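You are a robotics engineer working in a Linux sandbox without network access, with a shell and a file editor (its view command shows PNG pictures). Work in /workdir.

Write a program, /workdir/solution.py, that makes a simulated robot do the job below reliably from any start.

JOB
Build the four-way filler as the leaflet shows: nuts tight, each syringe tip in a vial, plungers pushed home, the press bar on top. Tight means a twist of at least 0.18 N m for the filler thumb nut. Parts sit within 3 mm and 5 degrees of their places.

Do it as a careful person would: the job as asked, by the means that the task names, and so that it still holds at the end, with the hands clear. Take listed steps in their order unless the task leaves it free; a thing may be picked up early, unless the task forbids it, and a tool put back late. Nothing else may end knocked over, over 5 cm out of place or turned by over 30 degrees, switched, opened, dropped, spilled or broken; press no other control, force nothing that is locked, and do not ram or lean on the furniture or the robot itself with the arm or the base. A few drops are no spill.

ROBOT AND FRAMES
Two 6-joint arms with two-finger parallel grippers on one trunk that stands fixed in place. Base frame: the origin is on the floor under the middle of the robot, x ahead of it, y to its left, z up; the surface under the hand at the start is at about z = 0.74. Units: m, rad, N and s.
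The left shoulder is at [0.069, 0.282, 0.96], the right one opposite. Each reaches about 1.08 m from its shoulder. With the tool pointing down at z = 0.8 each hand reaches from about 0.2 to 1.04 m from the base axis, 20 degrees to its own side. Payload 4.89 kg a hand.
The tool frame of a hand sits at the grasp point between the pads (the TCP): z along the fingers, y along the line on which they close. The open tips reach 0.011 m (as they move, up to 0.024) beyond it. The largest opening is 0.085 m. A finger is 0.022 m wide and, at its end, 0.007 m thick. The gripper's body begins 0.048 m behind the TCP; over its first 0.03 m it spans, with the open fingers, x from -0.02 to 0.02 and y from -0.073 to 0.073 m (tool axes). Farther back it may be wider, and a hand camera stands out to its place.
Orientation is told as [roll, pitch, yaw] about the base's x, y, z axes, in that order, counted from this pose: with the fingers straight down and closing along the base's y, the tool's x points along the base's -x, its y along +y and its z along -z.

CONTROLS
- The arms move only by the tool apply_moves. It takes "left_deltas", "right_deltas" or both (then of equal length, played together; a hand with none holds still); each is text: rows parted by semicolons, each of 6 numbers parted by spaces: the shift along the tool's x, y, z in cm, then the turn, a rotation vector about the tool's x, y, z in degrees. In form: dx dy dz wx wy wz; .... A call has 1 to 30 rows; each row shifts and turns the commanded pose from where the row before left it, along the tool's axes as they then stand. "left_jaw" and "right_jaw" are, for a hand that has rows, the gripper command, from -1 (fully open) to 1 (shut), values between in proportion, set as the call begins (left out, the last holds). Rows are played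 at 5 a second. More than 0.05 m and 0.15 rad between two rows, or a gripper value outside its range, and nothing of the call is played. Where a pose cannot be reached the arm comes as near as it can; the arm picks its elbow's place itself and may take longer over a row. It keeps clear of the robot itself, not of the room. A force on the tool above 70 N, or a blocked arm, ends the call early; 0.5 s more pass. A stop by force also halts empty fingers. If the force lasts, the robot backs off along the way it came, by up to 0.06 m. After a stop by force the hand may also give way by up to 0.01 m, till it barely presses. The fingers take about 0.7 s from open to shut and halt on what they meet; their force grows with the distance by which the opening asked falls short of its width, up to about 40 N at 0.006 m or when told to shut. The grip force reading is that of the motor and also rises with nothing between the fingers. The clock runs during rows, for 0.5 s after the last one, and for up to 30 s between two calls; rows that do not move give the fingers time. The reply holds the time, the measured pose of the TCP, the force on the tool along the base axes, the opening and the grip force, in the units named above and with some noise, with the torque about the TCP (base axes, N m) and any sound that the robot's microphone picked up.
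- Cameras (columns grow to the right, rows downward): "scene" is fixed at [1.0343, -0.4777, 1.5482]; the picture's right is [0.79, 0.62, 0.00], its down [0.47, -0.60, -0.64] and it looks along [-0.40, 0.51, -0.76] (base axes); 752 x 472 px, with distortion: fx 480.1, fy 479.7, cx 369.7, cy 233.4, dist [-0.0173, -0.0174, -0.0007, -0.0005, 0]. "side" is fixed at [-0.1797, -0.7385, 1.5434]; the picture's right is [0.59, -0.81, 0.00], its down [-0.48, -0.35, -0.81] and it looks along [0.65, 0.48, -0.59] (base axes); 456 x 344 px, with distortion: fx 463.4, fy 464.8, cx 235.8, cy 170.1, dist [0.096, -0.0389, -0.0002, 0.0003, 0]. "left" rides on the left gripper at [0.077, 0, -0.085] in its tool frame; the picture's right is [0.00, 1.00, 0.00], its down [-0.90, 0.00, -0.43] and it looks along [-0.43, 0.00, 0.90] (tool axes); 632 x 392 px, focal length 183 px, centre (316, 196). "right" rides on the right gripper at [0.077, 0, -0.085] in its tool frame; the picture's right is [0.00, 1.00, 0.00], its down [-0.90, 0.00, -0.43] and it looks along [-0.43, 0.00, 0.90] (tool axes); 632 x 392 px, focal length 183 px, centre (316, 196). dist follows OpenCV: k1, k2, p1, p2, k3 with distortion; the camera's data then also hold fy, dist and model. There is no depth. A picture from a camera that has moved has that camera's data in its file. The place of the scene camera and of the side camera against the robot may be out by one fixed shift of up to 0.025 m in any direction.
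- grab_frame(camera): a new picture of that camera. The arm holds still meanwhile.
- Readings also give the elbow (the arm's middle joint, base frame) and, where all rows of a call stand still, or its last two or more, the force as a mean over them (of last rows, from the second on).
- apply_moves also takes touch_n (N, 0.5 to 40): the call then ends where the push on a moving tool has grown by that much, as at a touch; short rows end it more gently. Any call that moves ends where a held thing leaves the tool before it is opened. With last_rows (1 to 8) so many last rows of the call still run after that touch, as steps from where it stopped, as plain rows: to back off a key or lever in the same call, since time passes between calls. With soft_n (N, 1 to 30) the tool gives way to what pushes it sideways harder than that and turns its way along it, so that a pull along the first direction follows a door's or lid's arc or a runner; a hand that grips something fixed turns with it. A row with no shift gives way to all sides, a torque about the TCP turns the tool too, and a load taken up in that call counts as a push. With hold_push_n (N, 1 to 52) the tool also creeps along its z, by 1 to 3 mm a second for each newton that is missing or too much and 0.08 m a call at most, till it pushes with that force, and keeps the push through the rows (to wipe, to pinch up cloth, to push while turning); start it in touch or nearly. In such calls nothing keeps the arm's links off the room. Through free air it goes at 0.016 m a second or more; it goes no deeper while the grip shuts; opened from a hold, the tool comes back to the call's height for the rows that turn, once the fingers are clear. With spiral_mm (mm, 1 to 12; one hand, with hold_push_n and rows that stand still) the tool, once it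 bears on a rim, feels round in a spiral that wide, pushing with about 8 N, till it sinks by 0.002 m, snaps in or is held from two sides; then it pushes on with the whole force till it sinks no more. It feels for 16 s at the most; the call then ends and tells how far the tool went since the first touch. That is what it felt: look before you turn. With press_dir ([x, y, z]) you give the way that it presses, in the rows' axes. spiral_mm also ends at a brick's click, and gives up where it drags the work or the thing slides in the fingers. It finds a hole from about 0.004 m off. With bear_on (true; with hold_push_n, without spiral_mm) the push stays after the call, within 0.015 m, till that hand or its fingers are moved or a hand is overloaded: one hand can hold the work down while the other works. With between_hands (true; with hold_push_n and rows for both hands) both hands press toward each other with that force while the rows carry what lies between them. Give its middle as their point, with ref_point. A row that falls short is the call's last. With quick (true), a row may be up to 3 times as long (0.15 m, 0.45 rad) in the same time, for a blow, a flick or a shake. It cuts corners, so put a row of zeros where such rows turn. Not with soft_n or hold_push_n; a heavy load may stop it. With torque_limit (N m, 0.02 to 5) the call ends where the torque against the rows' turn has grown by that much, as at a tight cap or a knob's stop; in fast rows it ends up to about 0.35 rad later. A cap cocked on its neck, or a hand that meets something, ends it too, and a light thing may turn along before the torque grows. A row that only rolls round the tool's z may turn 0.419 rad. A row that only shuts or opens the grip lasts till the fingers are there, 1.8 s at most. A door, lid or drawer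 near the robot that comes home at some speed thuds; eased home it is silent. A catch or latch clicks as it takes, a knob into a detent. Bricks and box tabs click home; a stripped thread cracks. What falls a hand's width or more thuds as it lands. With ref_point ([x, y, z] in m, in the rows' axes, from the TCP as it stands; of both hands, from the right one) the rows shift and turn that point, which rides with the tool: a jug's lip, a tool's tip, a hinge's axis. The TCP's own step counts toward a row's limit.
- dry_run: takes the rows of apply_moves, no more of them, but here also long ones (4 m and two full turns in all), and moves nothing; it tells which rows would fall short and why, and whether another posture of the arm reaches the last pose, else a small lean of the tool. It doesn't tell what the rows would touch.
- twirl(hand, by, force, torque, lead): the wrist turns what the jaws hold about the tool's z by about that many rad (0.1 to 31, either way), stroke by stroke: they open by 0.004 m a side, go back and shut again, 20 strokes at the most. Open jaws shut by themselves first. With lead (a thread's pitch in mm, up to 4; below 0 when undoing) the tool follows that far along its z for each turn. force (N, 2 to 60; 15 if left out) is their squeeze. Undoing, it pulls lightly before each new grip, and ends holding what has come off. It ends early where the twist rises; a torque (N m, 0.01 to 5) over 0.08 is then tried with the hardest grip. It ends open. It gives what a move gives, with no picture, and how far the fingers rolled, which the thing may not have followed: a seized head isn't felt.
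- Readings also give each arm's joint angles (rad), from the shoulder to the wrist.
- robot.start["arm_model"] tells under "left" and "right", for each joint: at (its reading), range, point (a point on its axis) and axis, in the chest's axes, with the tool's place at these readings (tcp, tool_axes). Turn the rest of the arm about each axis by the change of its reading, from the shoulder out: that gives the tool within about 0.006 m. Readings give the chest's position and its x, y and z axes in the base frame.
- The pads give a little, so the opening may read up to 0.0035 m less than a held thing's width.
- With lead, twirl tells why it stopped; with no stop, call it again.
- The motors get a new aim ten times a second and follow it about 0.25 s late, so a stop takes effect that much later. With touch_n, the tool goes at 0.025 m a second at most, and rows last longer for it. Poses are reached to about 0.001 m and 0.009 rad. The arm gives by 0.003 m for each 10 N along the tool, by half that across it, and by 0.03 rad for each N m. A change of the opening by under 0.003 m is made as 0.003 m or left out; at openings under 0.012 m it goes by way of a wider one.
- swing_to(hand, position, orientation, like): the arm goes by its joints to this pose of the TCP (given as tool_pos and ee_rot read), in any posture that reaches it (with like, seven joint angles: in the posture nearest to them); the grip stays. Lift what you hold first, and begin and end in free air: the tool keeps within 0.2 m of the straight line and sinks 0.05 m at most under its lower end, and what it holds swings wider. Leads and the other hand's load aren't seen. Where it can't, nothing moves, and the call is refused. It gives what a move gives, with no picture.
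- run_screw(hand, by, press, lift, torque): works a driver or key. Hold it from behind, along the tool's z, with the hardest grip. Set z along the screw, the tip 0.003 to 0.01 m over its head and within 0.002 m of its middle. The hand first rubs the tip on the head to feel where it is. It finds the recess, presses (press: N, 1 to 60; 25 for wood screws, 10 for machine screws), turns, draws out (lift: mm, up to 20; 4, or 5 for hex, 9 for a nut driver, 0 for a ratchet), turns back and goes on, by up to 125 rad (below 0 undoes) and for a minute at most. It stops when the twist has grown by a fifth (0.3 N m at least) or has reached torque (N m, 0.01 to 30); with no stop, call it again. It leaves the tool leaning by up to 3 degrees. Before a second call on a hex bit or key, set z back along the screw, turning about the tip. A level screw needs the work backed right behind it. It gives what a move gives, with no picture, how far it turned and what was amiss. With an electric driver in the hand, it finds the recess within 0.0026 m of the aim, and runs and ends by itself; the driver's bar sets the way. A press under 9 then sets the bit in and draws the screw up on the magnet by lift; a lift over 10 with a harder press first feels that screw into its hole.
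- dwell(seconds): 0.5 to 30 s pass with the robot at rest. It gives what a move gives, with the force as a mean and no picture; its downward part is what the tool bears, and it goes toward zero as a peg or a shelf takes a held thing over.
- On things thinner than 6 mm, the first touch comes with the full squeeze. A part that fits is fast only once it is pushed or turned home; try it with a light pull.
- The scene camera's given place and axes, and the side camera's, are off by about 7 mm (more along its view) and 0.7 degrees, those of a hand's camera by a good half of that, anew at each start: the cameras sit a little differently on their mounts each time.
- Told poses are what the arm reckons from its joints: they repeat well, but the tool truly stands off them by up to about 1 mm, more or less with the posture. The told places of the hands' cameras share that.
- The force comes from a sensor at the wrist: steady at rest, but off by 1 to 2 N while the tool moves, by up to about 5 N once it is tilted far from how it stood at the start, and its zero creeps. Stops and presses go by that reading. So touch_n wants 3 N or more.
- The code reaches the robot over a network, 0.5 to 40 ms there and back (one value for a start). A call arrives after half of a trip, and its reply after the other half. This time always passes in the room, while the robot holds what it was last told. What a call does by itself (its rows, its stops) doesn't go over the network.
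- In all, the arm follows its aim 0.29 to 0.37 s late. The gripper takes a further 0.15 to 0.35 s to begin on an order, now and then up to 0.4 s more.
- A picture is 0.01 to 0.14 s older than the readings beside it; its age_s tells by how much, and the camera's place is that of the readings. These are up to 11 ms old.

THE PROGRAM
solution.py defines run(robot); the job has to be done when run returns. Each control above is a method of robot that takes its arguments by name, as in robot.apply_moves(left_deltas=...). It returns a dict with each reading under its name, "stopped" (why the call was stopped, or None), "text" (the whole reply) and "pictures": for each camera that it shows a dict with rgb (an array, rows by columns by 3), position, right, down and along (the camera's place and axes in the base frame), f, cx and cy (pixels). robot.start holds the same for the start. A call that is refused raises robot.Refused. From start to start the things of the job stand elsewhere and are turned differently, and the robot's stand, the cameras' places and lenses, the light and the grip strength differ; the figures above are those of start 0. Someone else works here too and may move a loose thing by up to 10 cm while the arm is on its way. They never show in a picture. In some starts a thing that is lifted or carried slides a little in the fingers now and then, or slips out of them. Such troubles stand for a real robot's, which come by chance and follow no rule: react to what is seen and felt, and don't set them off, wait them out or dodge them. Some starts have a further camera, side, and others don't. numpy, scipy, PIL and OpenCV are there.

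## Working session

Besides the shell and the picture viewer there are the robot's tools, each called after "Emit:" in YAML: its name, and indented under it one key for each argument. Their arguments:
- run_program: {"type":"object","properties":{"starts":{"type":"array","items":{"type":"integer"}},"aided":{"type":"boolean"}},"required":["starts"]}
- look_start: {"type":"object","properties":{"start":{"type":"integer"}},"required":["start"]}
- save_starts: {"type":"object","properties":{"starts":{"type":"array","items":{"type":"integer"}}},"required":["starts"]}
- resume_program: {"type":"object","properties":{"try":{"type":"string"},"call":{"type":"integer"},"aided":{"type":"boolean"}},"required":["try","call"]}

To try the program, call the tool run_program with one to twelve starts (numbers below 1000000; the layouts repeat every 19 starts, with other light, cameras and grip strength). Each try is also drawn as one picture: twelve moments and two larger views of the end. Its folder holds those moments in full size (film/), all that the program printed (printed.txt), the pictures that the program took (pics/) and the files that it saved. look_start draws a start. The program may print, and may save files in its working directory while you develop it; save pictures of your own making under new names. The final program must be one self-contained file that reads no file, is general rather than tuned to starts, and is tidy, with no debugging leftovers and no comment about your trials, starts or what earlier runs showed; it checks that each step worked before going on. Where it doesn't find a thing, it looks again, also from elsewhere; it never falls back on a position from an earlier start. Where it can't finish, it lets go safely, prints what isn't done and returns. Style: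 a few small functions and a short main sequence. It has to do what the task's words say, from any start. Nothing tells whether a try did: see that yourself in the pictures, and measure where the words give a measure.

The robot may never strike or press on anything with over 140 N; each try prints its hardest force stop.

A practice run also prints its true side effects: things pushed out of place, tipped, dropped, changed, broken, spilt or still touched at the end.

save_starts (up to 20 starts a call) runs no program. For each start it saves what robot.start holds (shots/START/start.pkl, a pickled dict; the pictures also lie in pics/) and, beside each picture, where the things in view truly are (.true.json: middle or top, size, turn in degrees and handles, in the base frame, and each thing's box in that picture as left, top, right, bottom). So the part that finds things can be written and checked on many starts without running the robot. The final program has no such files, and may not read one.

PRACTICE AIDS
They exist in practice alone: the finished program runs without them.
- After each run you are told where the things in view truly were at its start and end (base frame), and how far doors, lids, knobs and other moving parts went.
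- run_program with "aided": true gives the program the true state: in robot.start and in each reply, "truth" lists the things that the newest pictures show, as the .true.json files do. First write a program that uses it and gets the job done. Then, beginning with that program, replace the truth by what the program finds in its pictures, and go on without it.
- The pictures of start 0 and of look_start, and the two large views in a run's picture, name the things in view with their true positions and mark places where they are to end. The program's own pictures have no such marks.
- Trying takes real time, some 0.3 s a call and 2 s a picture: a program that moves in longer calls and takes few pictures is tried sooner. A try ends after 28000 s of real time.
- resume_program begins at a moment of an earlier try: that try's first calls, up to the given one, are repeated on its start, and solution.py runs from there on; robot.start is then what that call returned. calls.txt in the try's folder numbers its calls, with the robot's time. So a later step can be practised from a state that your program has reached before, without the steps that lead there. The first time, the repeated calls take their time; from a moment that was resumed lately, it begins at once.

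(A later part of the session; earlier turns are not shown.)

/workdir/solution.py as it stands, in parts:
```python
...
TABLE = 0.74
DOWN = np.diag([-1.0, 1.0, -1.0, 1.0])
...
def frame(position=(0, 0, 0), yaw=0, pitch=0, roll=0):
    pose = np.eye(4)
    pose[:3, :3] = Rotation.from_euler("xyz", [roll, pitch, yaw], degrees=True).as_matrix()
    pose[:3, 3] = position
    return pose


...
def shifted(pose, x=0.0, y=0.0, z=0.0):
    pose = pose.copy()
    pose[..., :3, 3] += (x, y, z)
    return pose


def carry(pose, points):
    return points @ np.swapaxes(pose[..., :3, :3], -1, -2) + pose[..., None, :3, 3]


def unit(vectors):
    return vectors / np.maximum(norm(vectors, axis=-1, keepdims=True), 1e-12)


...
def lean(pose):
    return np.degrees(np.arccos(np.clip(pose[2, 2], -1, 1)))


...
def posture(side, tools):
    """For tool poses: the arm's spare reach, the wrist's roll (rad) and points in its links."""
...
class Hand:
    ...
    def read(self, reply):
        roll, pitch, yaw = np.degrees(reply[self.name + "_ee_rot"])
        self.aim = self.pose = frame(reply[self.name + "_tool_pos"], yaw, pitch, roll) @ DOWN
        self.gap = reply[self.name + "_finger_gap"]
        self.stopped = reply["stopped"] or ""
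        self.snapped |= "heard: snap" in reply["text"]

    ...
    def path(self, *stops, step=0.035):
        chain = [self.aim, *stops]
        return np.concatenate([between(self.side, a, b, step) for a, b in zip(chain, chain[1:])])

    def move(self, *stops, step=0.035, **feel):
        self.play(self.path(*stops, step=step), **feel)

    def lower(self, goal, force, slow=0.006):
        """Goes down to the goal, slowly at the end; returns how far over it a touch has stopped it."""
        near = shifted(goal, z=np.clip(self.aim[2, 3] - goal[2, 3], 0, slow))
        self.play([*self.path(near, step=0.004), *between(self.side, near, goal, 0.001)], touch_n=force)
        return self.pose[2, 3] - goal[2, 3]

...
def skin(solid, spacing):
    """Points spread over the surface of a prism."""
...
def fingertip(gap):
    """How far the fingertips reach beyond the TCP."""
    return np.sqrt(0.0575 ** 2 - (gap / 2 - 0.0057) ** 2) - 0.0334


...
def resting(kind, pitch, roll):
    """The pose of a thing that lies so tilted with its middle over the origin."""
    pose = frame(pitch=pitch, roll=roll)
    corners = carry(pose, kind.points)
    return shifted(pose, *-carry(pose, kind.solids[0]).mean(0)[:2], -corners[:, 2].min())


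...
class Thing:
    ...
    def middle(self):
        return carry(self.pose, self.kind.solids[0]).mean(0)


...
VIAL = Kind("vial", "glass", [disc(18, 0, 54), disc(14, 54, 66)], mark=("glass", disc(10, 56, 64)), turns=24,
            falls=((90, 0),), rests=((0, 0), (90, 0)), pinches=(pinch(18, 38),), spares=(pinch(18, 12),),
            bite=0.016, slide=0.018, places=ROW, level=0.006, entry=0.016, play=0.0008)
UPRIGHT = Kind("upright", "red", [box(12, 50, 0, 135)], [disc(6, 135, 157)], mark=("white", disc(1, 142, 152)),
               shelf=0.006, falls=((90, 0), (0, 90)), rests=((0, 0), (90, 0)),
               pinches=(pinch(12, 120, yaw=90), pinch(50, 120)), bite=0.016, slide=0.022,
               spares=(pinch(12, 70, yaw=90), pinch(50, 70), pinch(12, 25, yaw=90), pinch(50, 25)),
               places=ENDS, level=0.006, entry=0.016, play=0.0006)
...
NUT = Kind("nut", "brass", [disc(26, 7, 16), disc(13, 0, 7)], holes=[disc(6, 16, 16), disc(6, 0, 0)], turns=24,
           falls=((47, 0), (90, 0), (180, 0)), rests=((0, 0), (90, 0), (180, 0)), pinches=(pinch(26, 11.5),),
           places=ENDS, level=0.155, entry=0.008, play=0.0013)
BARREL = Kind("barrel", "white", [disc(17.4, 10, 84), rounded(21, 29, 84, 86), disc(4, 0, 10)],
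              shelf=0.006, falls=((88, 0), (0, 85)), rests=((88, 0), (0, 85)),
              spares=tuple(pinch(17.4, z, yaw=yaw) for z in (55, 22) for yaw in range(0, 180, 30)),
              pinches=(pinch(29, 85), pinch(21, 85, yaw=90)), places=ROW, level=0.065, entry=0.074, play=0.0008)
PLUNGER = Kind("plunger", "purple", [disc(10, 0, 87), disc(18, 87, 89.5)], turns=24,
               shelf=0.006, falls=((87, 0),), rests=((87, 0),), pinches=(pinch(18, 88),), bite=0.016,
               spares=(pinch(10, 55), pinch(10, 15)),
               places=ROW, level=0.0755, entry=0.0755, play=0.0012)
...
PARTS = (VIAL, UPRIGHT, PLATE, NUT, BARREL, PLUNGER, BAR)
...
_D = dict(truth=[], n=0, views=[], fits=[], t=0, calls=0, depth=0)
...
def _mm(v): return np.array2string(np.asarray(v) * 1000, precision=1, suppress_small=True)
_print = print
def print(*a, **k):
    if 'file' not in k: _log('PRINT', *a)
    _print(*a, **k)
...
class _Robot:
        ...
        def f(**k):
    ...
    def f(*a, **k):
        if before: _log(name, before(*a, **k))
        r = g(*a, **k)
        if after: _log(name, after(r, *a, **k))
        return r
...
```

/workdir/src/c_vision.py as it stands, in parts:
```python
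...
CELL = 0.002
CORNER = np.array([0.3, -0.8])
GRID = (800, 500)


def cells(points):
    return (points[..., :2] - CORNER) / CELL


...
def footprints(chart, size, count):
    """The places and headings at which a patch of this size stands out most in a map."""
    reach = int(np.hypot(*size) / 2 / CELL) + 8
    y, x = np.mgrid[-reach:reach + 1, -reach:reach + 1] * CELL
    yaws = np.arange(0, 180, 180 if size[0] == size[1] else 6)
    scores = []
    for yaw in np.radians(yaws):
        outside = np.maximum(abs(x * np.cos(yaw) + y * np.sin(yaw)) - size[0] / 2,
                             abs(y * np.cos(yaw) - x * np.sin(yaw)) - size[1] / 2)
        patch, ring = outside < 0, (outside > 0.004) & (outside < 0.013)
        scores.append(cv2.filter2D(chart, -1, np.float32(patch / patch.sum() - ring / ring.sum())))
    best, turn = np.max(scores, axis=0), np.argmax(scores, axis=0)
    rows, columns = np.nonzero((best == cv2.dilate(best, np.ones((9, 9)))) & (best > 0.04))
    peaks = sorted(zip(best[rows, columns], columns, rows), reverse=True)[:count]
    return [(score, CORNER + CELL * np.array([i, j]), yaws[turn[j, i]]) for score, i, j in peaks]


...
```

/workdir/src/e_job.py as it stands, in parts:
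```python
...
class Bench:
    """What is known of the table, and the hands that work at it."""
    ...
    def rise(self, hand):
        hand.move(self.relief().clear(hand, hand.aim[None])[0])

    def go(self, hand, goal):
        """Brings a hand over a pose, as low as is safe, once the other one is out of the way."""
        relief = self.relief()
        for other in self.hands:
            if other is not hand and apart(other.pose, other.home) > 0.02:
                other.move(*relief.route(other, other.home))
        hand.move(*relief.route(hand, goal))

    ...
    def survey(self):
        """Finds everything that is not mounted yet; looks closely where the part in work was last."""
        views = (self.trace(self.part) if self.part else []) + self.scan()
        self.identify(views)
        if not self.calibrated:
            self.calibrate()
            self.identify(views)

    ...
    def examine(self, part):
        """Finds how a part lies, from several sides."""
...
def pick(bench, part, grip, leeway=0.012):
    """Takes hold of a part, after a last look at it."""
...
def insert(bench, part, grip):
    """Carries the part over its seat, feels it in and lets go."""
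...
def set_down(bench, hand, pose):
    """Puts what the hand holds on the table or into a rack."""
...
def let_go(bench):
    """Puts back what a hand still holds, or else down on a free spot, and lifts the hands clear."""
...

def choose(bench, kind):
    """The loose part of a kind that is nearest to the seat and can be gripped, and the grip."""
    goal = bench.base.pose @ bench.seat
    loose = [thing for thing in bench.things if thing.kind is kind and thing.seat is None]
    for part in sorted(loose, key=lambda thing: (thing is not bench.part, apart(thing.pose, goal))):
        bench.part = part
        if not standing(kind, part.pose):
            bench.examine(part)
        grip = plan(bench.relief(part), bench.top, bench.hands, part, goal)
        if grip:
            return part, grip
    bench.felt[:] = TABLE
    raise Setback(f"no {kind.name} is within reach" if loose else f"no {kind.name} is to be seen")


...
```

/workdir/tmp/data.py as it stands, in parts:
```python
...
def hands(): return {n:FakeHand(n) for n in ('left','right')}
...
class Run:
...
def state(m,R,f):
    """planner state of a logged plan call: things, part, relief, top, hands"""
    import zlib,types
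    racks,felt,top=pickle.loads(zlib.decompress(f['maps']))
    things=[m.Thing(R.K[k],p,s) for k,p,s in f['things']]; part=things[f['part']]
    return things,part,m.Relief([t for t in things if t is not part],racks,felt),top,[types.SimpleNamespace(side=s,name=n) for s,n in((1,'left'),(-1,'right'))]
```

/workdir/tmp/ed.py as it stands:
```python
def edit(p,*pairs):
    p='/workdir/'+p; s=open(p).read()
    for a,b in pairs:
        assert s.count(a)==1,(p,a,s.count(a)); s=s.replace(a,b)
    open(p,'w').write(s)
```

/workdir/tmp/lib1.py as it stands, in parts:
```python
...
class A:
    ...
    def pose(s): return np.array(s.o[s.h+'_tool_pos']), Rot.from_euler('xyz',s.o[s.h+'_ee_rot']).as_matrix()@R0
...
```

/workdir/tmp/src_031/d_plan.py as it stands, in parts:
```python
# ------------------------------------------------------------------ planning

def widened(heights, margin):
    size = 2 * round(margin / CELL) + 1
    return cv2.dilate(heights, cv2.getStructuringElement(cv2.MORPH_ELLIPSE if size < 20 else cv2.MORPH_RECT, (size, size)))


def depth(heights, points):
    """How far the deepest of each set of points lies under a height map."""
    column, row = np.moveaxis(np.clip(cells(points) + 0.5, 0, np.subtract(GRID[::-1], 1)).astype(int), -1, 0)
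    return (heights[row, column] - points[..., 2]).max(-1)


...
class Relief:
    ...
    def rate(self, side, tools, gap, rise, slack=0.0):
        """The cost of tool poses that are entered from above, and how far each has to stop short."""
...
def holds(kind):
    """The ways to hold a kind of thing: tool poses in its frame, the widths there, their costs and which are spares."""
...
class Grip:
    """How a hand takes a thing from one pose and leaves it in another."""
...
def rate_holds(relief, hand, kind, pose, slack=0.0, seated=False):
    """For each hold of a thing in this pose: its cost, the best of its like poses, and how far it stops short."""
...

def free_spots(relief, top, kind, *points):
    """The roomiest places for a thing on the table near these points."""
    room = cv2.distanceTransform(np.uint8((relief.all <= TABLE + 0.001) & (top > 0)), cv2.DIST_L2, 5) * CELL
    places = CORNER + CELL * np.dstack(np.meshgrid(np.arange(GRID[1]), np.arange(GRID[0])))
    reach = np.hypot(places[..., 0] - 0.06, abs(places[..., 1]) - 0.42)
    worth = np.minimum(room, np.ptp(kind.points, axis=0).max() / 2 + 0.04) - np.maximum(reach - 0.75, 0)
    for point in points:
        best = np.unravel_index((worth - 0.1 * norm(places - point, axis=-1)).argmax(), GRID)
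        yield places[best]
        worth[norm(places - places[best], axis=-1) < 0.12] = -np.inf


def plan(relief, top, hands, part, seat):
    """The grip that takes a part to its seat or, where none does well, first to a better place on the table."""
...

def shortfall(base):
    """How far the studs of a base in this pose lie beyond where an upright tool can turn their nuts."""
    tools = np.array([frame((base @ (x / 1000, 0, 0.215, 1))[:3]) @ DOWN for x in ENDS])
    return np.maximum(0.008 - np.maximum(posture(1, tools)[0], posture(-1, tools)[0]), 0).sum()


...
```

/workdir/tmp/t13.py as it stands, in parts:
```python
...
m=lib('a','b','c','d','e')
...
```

View /workdir/tmp/o.png

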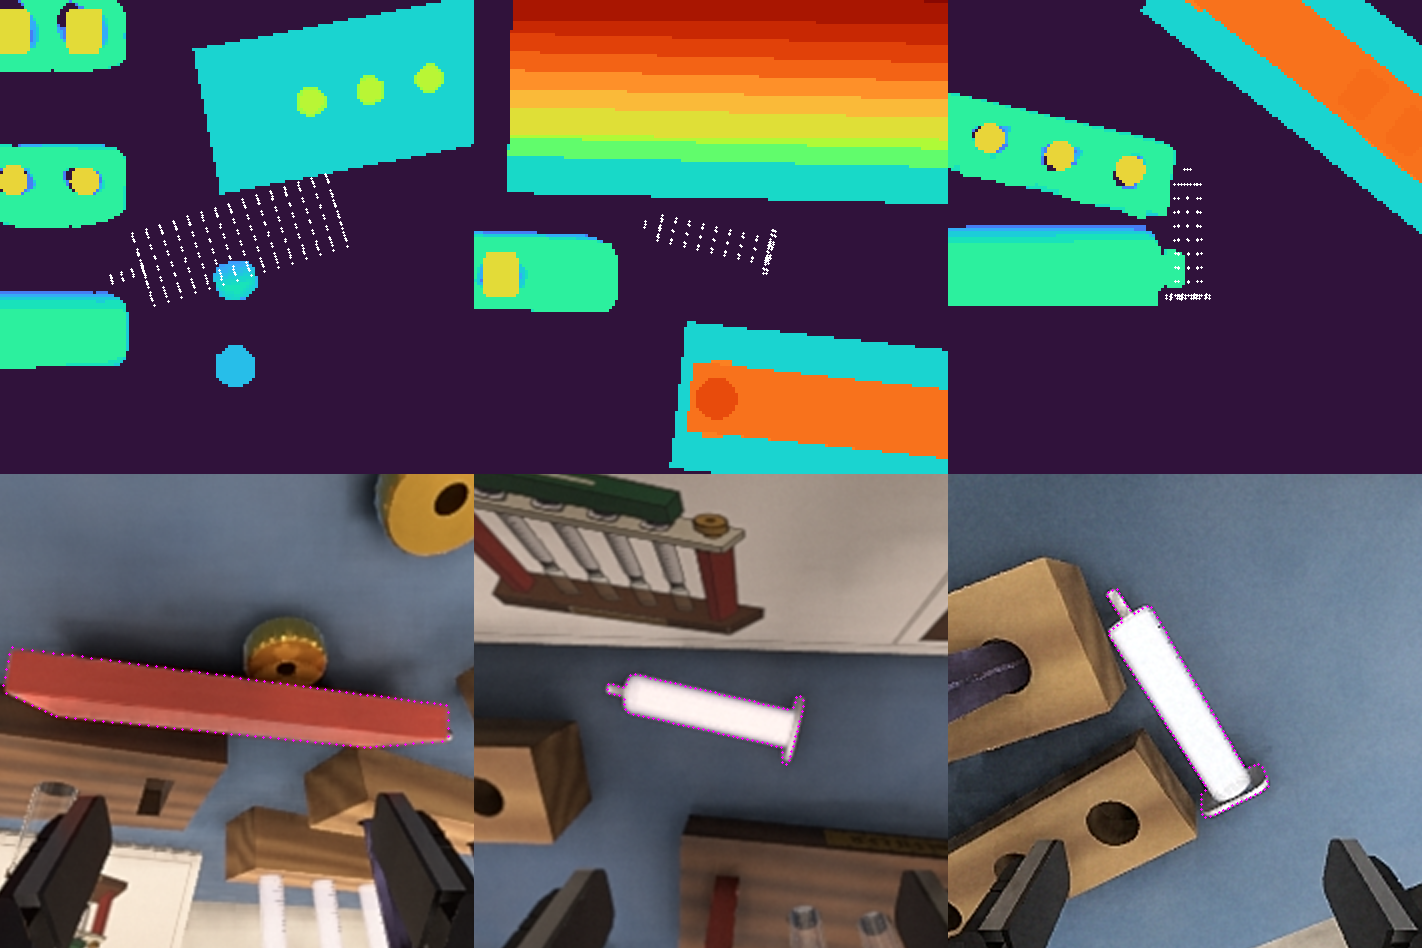

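```bash
cd /workdir && cat > /tmp/e6.py <<'P'
import sys; sys.path.insert(0,'/workdir/tmp')
from ed import edit
edit('src/d_plan.py',
('''def depth(heights, points):
    """How far the deepest of each set of points lies under a height map."""
    column, row = np.moveaxis(np.clip(cells(points) + 0.5, 0, np.subtract(GRID[::-1], 1)).astype(int), -1, 0)
    return (heights[row, column] - points[..., 2]).max(-1)
''','''def look_up(chart, points):
    column, row = np.moveaxis(np.clip(cells(points) + 0.5, 0, np.subtract(GRID[::-1], 1)).astype(int), -1, 0)
    return chart[row, column]


def depth(heights, points):
    """How far the deepest of each set of points lies under a height map."""
    return (look_up(heights, points) - points[..., 2]).max(-1)
'''),
('''def free_spots(relief, top, kind, *points):
    """The roomiest places for a thing on the table near these points."""
    room = cv2.distanceTransform(np.uint8((relief.all <= TABLE + 0.001) & (top > 0)), cv2.DIST_L2, 5) * CELL
    places = CORNER + CELL * np.dstack(np.meshgrid(np.arange(GRID[1]), np.arange(GRID[0])))
    reach = np.hypot(places[..., 0] - 0.06, abs(places[..., 1]) - 0.42)
    worth = np.minimum(room, np.ptp(kind.points, axis=0).max() / 2 + 0.04) - np.maximum(reach - 0.75, 0)
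    for point in points:
        best = np.unravel_index((worth - 0.1 * norm(places - point, axis=-1)).argmax(), GRID)
        yield places[best]
        worth[norm(places - places[best], axis=-1) < 0.12] = -np.inf
''','''def openness(relief, top, enough):
    """A map of the room around each place on the table, less what it lies beyond easy reach."""
    free = (relief.all <= TABLE + 0.001) & (top > 0)
    room = CELL * (ndimage.distance_transform_edt(free) - ndimage.distance_transform_edt(~free))
    return np.minimum(room, enough) - np.maximum(np.hypot(PLACES[..., 0] - 0.06, abs(PLACES[..., 1]) - 0.42) - 0.75, 0)


def free_spots(relief, top, kind, *points):
    """The roomiest places for a thing on the table near these points."""
    worth = openness(relief, top, np.ptp(kind.points, axis=0).max() / 2 + 0.04)
    for point in points:
        best = np.unravel_index((worth - 0.1 * norm(PLACES - point, axis=-1)).argmax(), GRID)
        yield PLACES[best]
        worth[norm(PLACES - PLACES[best], axis=-1) < 0.12] = -np.inf
'''),
('''def shortfall(base):''','''def plan_nudge(relief, top, hands, part):
    """A hand, its pose with the shut fingertips on a fallen part, and the way that draws the part into the open."""
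    points, room = carry(part.pose, skin(part.kind.solids[0], 0.005)), openness(relief, top, 0.04)
    angles = np.radians(range(0, 360, 15))
    ways = np.vstack([length * np.c_[np.cos(angles), np.sin(angles), 0 * angles] for length in (0.02, 0.04, 0.06)])
    rooms = look_up(room, points + np.multiply.outer(ways, (0, 0.3, 0.6, 1)).swapaxes(1, 2)[:, :, None])
    gains = np.diff(rooms.mean(2) + rooms.min(2))
    gains = gains.sum(1) + np.minimum(gains, 0).sum(1)
    tops = points[points[:, 2] > points[:, 2].max() - 0.002]
    tops = tops[np.argsort(norm(tops - part.middle, axis=1))[::len(tops) // 6 + 1]]
    tools = np.array([frame(spot, yaw, pitch) @ DOWN @ frame((0.011 * np.sign(pitch), 0, -fingertip(0)))
                      for spot, yaw, pitch in product(tops, range(0, 360, 30), (-40, -20, 0, 20, 40))])
    for best in np.argsort(-gains)[:(gains > 0.005).sum()]:
        costs = [60 * np.repeat(norm(tops - part.middle, axis=1), len(tools) // len(tops))
                 + sum(relief.rate(hand.side, shifted(tools, *share * ways[best]), 0, 0.04)[0] for share in (0, 0.5, 1))
                 for hand in hands]
        side, tool = np.unravel_index(np.argmin(costs), np.shape(costs))
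        if costs[side][tool] < 30:
            return hands[side], tools[tool], ways[best]
    return None


def shortfall(base):'''))
edit('src/c_vision.py',("GRID = (800, 500)\n","GRID = (800, 500)\nPLACES = CORNER + CELL * np.dstack(np.meshgrid(np.arange(GRID[1]), np.arange(GRID[0])))\n"),
("(score, CORNER + CELL * np.array([i, j]), yaws[turn[j, i]])","(score, PLACES[j, i], yaws[turn[j, i]])"))
edit('src/e_job.py',
('''def choose(bench, kind):''','''def nudge(bench, part):
    """Draws a fallen part away from what hems it in, if that can be done."""
    found = plan_nudge(bench.relief(part), bench.top, bench.hands, part)
    if found:
        hand, tool, way = found
        hand.opening = 0
        bench.go(hand, tool)
        hand.lower(shifted(tool, z=-0.005), 3, slow=0.01)
        hand.move(shifted(hand.aim, *way), step=0.004, hold_push_n=4, press_dir=list(-hand.aim[2, :3]))
        hand.aim, part.pose = hand.pose, shifted(part.pose, *way)
        bench.rise(hand)
    return bool(found)


def choose(bench, kind):'''))
P
python3 /tmp/e6.py; cat > tmp/t29.py <<'P'
from t13 import *
import time
for d,kind in (('031_start1','upright'),('031_start2','barrel'),('031_start6','barrel'),('031_start0','plunger')):
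    R=Run(m,'runs/'+d); f=[f for f in R.F if f['who']=='plan' and f['kind']==kind and m.lean(f['things'][f['part']][1])>10][0]
    things,part,relief,top,H=state(m,R,f); t0=time.time(); r=m.plan_nudge(relief,top,H,part)
    if not r: print(d,None); continue
    h,tool,way=r; print(d,h.name,tool[:3,3]-part.middle,180-m.lean(tool),way,time.time()-t0)
    part.pose=m.shifted(part.pose,*way); g=m.plan(relief,top,H,part,f['seat']); print('  then',g and (g.seated,g.width))
P
python3 tmp/t29.py; cat tmp/mk.sh
cat > tmp/n1.py <<'P'

def _run(robot):
    bench = Bench(robot); bench.survey()
    for kind in (BARREL, PLUNGER, VIAL, UPRIGHT, NUT):
      try:
        part = [t for t in bench.things if t.kind is kind][0]
        bench.seat = frame((0.06, 0, kind.level)); bench.part = part
        if kind is NUT: bench.examine(part)
        else:
            relief = bench.relief(part); spot = next(free_spots(relief, bench.top, kind, np.array([0.55, 0.1])))
            rest = frame((*spot, TABLE), 180) @ resting(kind, *kind.falls[0])
            for yaw in range(0, 360, 45):
                rest = frame((*spot, TABLE), yaw) @ resting(kind, *kind.falls[0])
                c = [(rate_holds(relief, h, kind, part.pose), rate_holds(relief, h, kind, rest, 0.006)) for h in bench.hands]
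                t = np.array([a[0] + b[0] for a, b in c]); s, k = np.unravel_index(t.argmin(), t.shape)
                if np.isfinite(t[s, k]): break
            g = Grip(bench.hands[s], holds(kind)[1][k], holds(kind)[0][k], c[s][0][1][k], c[s][1][1][k], 0, False)
            pick(bench, part, g); set_down(bench, g.hand, g.goal); bench.examine(part)
        for turn, gap, force in ((0, 0, 4), (90, 0, 4), (180, 0, 8), (270, 0, 8)):
            ax = part.pose[:3, 2] * (1, 1, 0) if kind is not NUT else np.array([1., 0, 0])
            way = frame(yaw=turn)[:3, :3] @ unit(ax) * 0.03
            hand = bench.hands[0]; p0 = part.middle
            top = p0 + (0, 0, carry(part.pose, kind.solids[0])[:, 2].max() - p0[2])
            tool = frame(top) @ DOWN @ frame((0, 0, -fingertip(0))); hand.opening = 0
            bench.go(hand, tool); hand.lower(shifted(tool, z=-0.008), 3, slow=0.012)
            hand.move(shifted(hand.aim, *way), step=0.004, hold_push_n=force, press_dir=list(-hand.aim[2, :3]))
            F = _D['last']['left_ft_force']; hand.aim = hand.pose; bench.rise(hand); bench.examine(part)
            _print(kind.name, turn, force, 'way', _mm(way), 'moved', _mm(part.middle - p0), 'F', F)
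      except Setback as e: _print(kind.name, e); let_go(bench)
P
./build.sh debug; cat tmp/n1.py >> solution.py
```

```text
031_start1 left [-0.018 -0.003  0.039] 0.0 [-0.052 -0.03   0.   ] 0.2838931083679199
  then None
031_start2 left [0.001 0.013 0.032] 8.537736562175269e-07 [-0.052  0.03   0.   ] 0.20239520072937012
  then (np.False_, np.float64(0.0174))
031_start6 right [-0.    -0.003  0.035] 20.0 [-0.03  -0.052  0.   ] 0.2752206325531006
  then (np.True_, np.float64(0.029))
031_start0 left [-0.001 -0.002  0.028] 0.0 [ 0.02  -0.035  0.   ] 0.24155473709106445
  then (np.True_, np.float64(0.018))
#!/bin/bash
# mk.sh snippet.py : solution.py = library + snippet (snippet defines run)
cd /workdir; python3 - "$1" <<'P'
import glob,sys
s='\n\n'.join(open(f).read() for f in sorted(glob.glob('src/*.py')))+'''
np.set_printoptions(suppress=True, linewidth=200, precision=1)
def tr(robot, hand, name, near=None, r=0.06):
    o = robot.grab_frame(camera=hand.name)
    return [(np.round(np.array(t['centre'])*1000).tolist(), t['yaw'], t['tilt']) for t in o['truth'] if t['name'].split()[-1]==name and (near is None or norm(np.array(t['centre'][:2])-near[:2])<r)]
'''+open(sys.argv[1]).read()
compile(s,'solution.py','exec'); open('solution.py','w').write(s)
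P
1489 lines
```

Emit:
run_program:
  starts: [0]
  aided: true

```text
start 0: the program ran to its end; ended at 981 s after 309 calls; force stops 0; side effects: none; picture: runs/032_start0/film.png
truly, at the start (base frame, m): filler base middle [0.732, -0.034, 0.751], turned -92.0 degrees; filler upright middle [0.821, -0.266, 0.824], turned -102.0 degrees; filler upright middle [0.808, -0.328, 0.824], turned -102.0 degrees; syringe plate middle [0.603, -0.317, 0.76], turned -117.0 degrees; glass vial middle [0.65, 0.05, 0.773], turned 19.0 degrees; syringe barrel middle [0.764, 0.396, 0.789], turned -93.0 degrees; glass vial middle [0.58, 0.094, 0.773], turned -97.0 degrees; syringe barrel middle [0.762, 0.348, 0.789], turned -93.0 degrees; glass vial middle [0.912, 0.291, 0.773], turned -24.0 degrees; syringe barrel middle [0.759, 0.3, 0.789], turned -93.0 degrees; glass vial middle [0.954, 0.222, 0.773], turned 180.0 degrees; syringe barrel middle [0.756, 0.252, 0.789], turned -93.0 degrees; press bar middle [0.502, -0.324, 0.764], turned 42.0 degrees; filler thumb nut middle [0.503, 0.037, 0.748], turned 176.0 degrees; filler thumb nut middle [0.609, -0.016, 0.748], turned 121.0 degrees; filler plunger middle [0.661, 0.317, 0.791], turned -95.0 degrees
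truly, at the end (base frame, m): filler base middle [0.732, -0.034, 0.751], turned -92.0 degrees; filler upright middle [0.637, 0.491, 0.746], turned 59.0 degrees; filler upright middle [0.808, -0.328, 0.824], turned -102.0 degrees; syringe plate middle [0.603, -0.317, 0.76], turned -117.0 degrees; glass vial middle [0.65, 0.05, 0.773], turned 19.0 degrees; syringe barrel middle [0.764, 0.396, 0.789], turned -93.0 degrees; glass vial middle [0.58, 0.094, 0.773], turned -97.0 degrees; syringe barrel middle [0.762, 0.348, 0.789], turned -93.0 degrees; glass vial middle [0.912, 0.291, 0.773], turned -24.0 degrees; syringe barrel middle [0.529, 0.121, 0.751], turned -50.0 degrees; glass vial middle [0.542, 0.022, 0.749], turned 90.0 degrees; syringe barrel middle [0.756, 0.252, 0.789], turned -93.0 degrees; press bar middle [0.502, -0.324, 0.764], turned 42.0 degrees; filler thumb nut middle [0.496, 0.037, 0.748], turned 174.0 degrees; filler thumb nut middle [0.615, -0.047, 0.753], turned -141.0 degrees; filler plunger middle [0.661, 0.317, 0.791], turned -95.0 degrees
barrel 0 4 way [21.  21.4  0. ] moved [13.5 14.3 -0.6] F [-2.2, -2.0, 4.7]
barrel 90 4 way [-21.4  21.    0. ] moved [-2.   0.3  0.5] F [0.1, 0.0, -0.3]
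barrel 180 8 way [-20.7 -21.7   0. ] moved [-14.9 -18.4  -0.1] F [2.9, 2.4, 6.0]
barrel 270 8 way [ 21.6 -20.8   0. ] moved [ 10.1 -10.6   2.3] F [-1.4, -1.4, 4.8]
plunger the plunger is not where it was
vial 0 4 way [-30.    0.2   0. ] moved [-17.8   1.5   0.5] F [2.6, -0.5, 4.5]
vial 90 4 way [-0.1 30.   0. ] moved [0.5 4.1 1. ] F [-0.1, -0.6, -0.3]
vial 180 8 way [-30.    0.6   0. ] moved [-26.   -1.1   0.6] F [3.9, 0.1, 7.4]
vial 270 8 way [ -0.4 -30.    0. ] moved [ -0.3 -16.4  -0.4] F [-0.4, 0.2, 0.3]
upright 0 4 way [-20.9 -21.5   0. ] moved [-19.9 -20.8  -0.1] F [0.4, 1.2, 4.1]
upright 90 4 way [ 21.5 -20.9   0. ] moved [ 19.1 -17.5   0.1] F [-3.3, 1.6, 4.9]
upright 180 8 way [18. 24.  0.] moved [17.2 23.2 -0.1] F [-2.4, -3.2, 6.6]
upright 270 8 way [-24.  18.   0.] moved [-21.9  17.2   0. ] F [2.9, -2.3, 8.0]
nut 0 4 way [30.  0.  0.] moved [10.5 -0.7  0.3] F [0.1, 1.2, 5.4]
nut 90 4 way [ 0. 30.  0.] moved [-0.1 13.7  0.4] F [-0.4, 0.0, 0.5]
nut 180 8 way [-30.   0.   0.] moved [  2.  -26.   -0.1] F [-0.8, 0.3, 0.1]
nut 270 8 way [ -0. -30.   0.] moved [ -4.5 -20.6   0.7] F [-0.4, -0.2, 1.1]
```

```bash
cd /workdir && python3 - <<'P'
import re
s=open('src/d_plan.py').read()
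a=s.index('def plan_nudge'); b=s.index('def shortfall')
s=s[:a]+'''def plan_nudge(relief, top, hands, part):
    """A hand, its pose with the fingertips astride a fallen part, and the way that draws the part into the open."""
    body, axis = carry(part.pose, skin(part.kind.solids[0], 0.005)), part.pose[:3, 2]
    angles = np.radians(range(0, 360, 15))
    ways = np.vstack([length * np.c_[np.cos(angles), np.sin(angles), 0 * angles] for length in (0.02, 0.04, 0.06)])
    rooms = [look_up(openness(relief, top, 0.04), body + share * ways[:, None]) for share in (0, 0.3, 0.6, 1)]
    gains = np.diff(np.mean(rooms, 2) + np.min(rooms, 2), axis=0)
    gains = (gains + np.minimum(gains, 0)).sum(0)
    crest = frame((*part.middle[:2], body[:, 2].max()), np.degrees(np.arctan2(axis[1], axis[0])))
    stances = np.array(list(product((0, 180), (-0.3, 0, 0.3), range(-40, 41, 20), (-15, 0, 15))))
    tools = np.array([crest @ frame(yaw=yaw) @ frame((along * np.ptp(body @ axis), 0, 0), 0, pitch, roll)
                      @ DOWN @ frame((0.011 * np.sign(pitch), 0, -fingertip(ASTRIDE))) for yaw, along, pitch, roll in stances])
    for way in ways[np.argsort(-gains)[:(gains > 0.005).sum()]]:
        costs = [sum(relief.rate(hand.side, shifted(tools, *share * way), ASTRIDE, 0.04)[0] for share in (0, 0.5, 1))
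                 + 10 * abs(stances[:, 1]) for hand in hands]
        side, stance = np.unravel_index(np.argmin(costs), np.shape(costs))
        if costs[side][stance] < 30:
            return hands[side], tools[stance], way
    return None


'''+s[b:]
s=s.replace("# ------------------------------------------------------------------ planning\n","# ------------------------------------------------------------------ planning\n\nASTRIDE = 0.008     # the opening at which the fingertips ride on a round part\n\n")
s=s.replace("    rooms = [look_up(openness(relief, top, 0.04), body","    room = openness(relief, top, 0.04)\n    rooms = [look_up(room, body")
open('src/d_plan.py','w').write(s)
s=open('src/e_job.py').read()
s=s.replace("""        hand.opening = 0
        bench.go(hand, tool)
        hand.lower(shifted(tool, z=-0.005), 3, slow=0.01)""","""        hand.opening = ASTRIDE
        bench.go(hand, tool)
        hand.lower(shifted(tool, z=-0.012), 3, slow=0.015)""")
s=s.replace("hold_push_n=4, press_dir","hold_push_n=6, press_dir")
open('src/e_job.py','w').write(s)
s=open('tmp/n1.py').read()
s=s.replace("(BARREL, PLUNGER, VIAL, UPRIGHT, NUT)","(PLUNGER, BARREL, VIAL)").replace("((0, 0, 4), (90, 0, 4), (180, 0, 8), (270, 0, 8))","((0, 0, 6), (90, 0, 6), (180, 0, 6), (270, 0, 6), (45, 0, 6))")
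s=s.replace("tool = frame(top) @ DOWN @ frame((0, 0, -fingertip(0))); hand.opening = 0","tool = frame(top, np.degrees(np.arctan2(ax[1], ax[0]))) @ DOWN @ frame((0, 0, -fingertip(ASTRIDE))); hand.opening = ASTRIDE\n            if abs(posture(1, tool)[1]) > 2: tool = tool @ frame(yaw=180)")
s=s.replace("np.array([0.55, 0.1])","np.array([0.55, 0.2 - 0.1 * PARTS.index(kind) % 3])")
open('tmp/n1.py','w').write(s)
P
python3 tmp/t29.py; grep -B8 "plunger is not" runs/032_start0/log.txt | cut -c1-170;  ./build.sh debug; cat tmp/n1.py >> solution.py
```

```text
031_start1 left [0.    0.    0.041] 0.0 [-0.052 -0.03   0.   ] 0.12202095985412598
  then None
031_start2 left [0.    0.    0.034] 0.0 [-0.052  0.03   0.   ] 0.08600664138793945
  then (np.False_, np.float64(0.0174))
031_start6 left [0.    0.    0.034] 8.537736562175269e-07 [-0.03  -0.052  0.   ] 0.1085195541381836
  then (np.True_, np.float64(0.029))
031_start0 left [0.    0.    0.029] 0.0 [ 0.02  -0.035  0.   ] 0.08244037628173828
  then (np.True_, np.float64(0.018))
1492 lines
```

Emit:
run_program:
  starts: [4]
  aided: true

```text
start 4: the program ran to its end; ended at 770 s after 241 calls; force stops 0; side effects: none; picture: runs/033_start4/film.png
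truly, at the start (base frame, m): filler base middle [0.712, -0.019, 0.751], turned 10.0 degrees; filler upright middle [0.856, -0.328, 0.824], turned -77.0 degrees; filler upright middle [0.87, -0.391, 0.824], turned -77.0 degrees; syringe plate middle [0.693, -0.413, 0.76], turned -85.0 degrees; glass vial middle [0.546, 0.153, 0.773], turned 29.0 degrees; syringe barrel middle [0.821, 0.286, 0.789], turned -94.0 degrees; glass vial middle [0.892, 0.112, 0.773], turned -126.0 degrees; syringe barrel middle [0.817, 0.238, 0.789], turned -94.0 degrees; glass vial middle [0.727, 0.319, 0.773], turned -103.0 degrees; syringe barrel middle [0.814, 0.19, 0.789], turned -94.0 degrees; glass vial middle [0.911, 0.002, 0.773], turned 174.0 degrees; syringe barrel middle [0.81, 0.142, 0.789], turned -94.0 degrees; press bar middle [0.558, -0.448, 0.758], turned -112.0 degrees; filler thumb nut middle [0.559, -0.16, 0.748], turned -34.0 degrees; filler thumb nut middle [0.9, -0.133, 0.748], turned 54.0 degrees; filler plunger middle [0.695, 0.246, 0.791], turned -80.0 degrees
truly, at the end (base frame, m): filler base middle [0.712, -0.019, 0.751], turned 10.0 degrees; filler upright middle [0.856, -0.328, 0.824], turned -77.0 degrees; filler upright middle [0.87, -0.391, 0.824], turned -77.0 degrees; syringe plate middle [0.693, -0.413, 0.76], turned -85.0 degrees; glass vial middle [0.546, 0.153, 0.773], turned 29.0 degrees; syringe barrel middle [0.714, -0.171, 0.751], turned -48.0 degrees; glass vial middle [0.608, 0.409, 0.749], turned -89.0 degrees; syringe barrel middle [0.817, 0.238, 0.789], turned -94.0 degrees; glass vial middle [0.727, 0.319, 0.773], turned -103.0 degrees; syringe barrel middle [0.814, 0.19, 0.789], turned -94.0 degrees; glass vial middle [0.911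, 0.002, 0.773], turned 174.0 degrees; syringe barrel middle [0.81, 0.142, 0.789], turned -94.0 degrees; press bar middle [0.558, -0.448, 0.758], turned -112.0 degrees; filler thumb nut middle [0.559, -0.16, 0.748], turned -34.0 degrees; filler thumb nut middle [0.9, -0.133, 0.748], turned 54.0 degrees; filler plunger middle [0.695, 0.246, 0.791], turned -80.0 degrees
plunger the plunger is not where it was
barrel 0 6 way [21.  21.4  0. ] moved [17.3 15.8 -0.7] F [-2.4, -2.9, 5.9]
barrel 90 6 way [-21.4  21.    0. ] moved [-19.8  19.4   0.6] F [2.6, -2.8, 6.2]
barrel 180 6 way [-20.7 -21.8   0. ] moved [-12.4 -14.6   0.2] F [2.2, 2.2, 5.0]
barrel 270 6 way [ 21.7 -20.7   0. ] moved [ 13.3 -13.5   1.8] F [0.1, -1.8, 4.2]
barrel 45 6 way [ 2.  29.9  0. ] moved [ 4.1 23.6  0.2] F [-0.7, -4.1, 7.1]
vial 0 6 way [-30.   -0.4   0. ] moved [-33.2  -0.4  -0.7] F [4.3, 0.1, 5.8]
vial 90 6 way [-0.1 30.   0. ] moved [10.4 14.8  0.6] F [0.4, -0.4, 0.7]
vial 180 6 way [30.   0.4  0. ] moved [17.9  0.8 -0.2] F [-1.7, 0.3, 4.4]
vial 270 6 way [-0.4 30.   0. ] moved [-11.6  16.5   0.3] F [0.4, 0.5, 2.4]
vial 45 6 way [21.1 21.4  0. ] moved [20.4 16.7  0.8] F [-3.0, -0.6, 7.5]
```

```bash
cd /workdir && ls && wc -l src/*.py && cat build.sh tmp/bd.sh
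```

```text
build.sh
pics
runs
shots
solution.py
src
start0
tmp
  184 src/a_motion.py
  139 src/b_shapes.py
  362 src/c_vision.py
  262 src/d_plan.py
  445 src/e_job.py
 1392 total
#!/bin/bash
# build.sh [debug]
cd /workdir
python3 - "$@" <<'P'
import glob,sys
s='\n\n'.join(open(f).read() for f in sorted(glob.glob('src/*.py')))
if len(sys.argv)>1: s+=open('tmp/debug.py').read()
compile(s,'solution.py','exec'); open('solution.py','w').write(s); print(len(s.split('\n')),'lines')
P
#!/bin/bash
# bd.sh seed kinds : debug build with the drop harness
cd /workdir; ./build.sh debug; echo "_SEED = $1; _KINDS = '$2'.split()" >> solution.py; cat tmp/drop.py >> solution.py; python3 -c "compile(open('solution.py').read(),'s','exec')"
```

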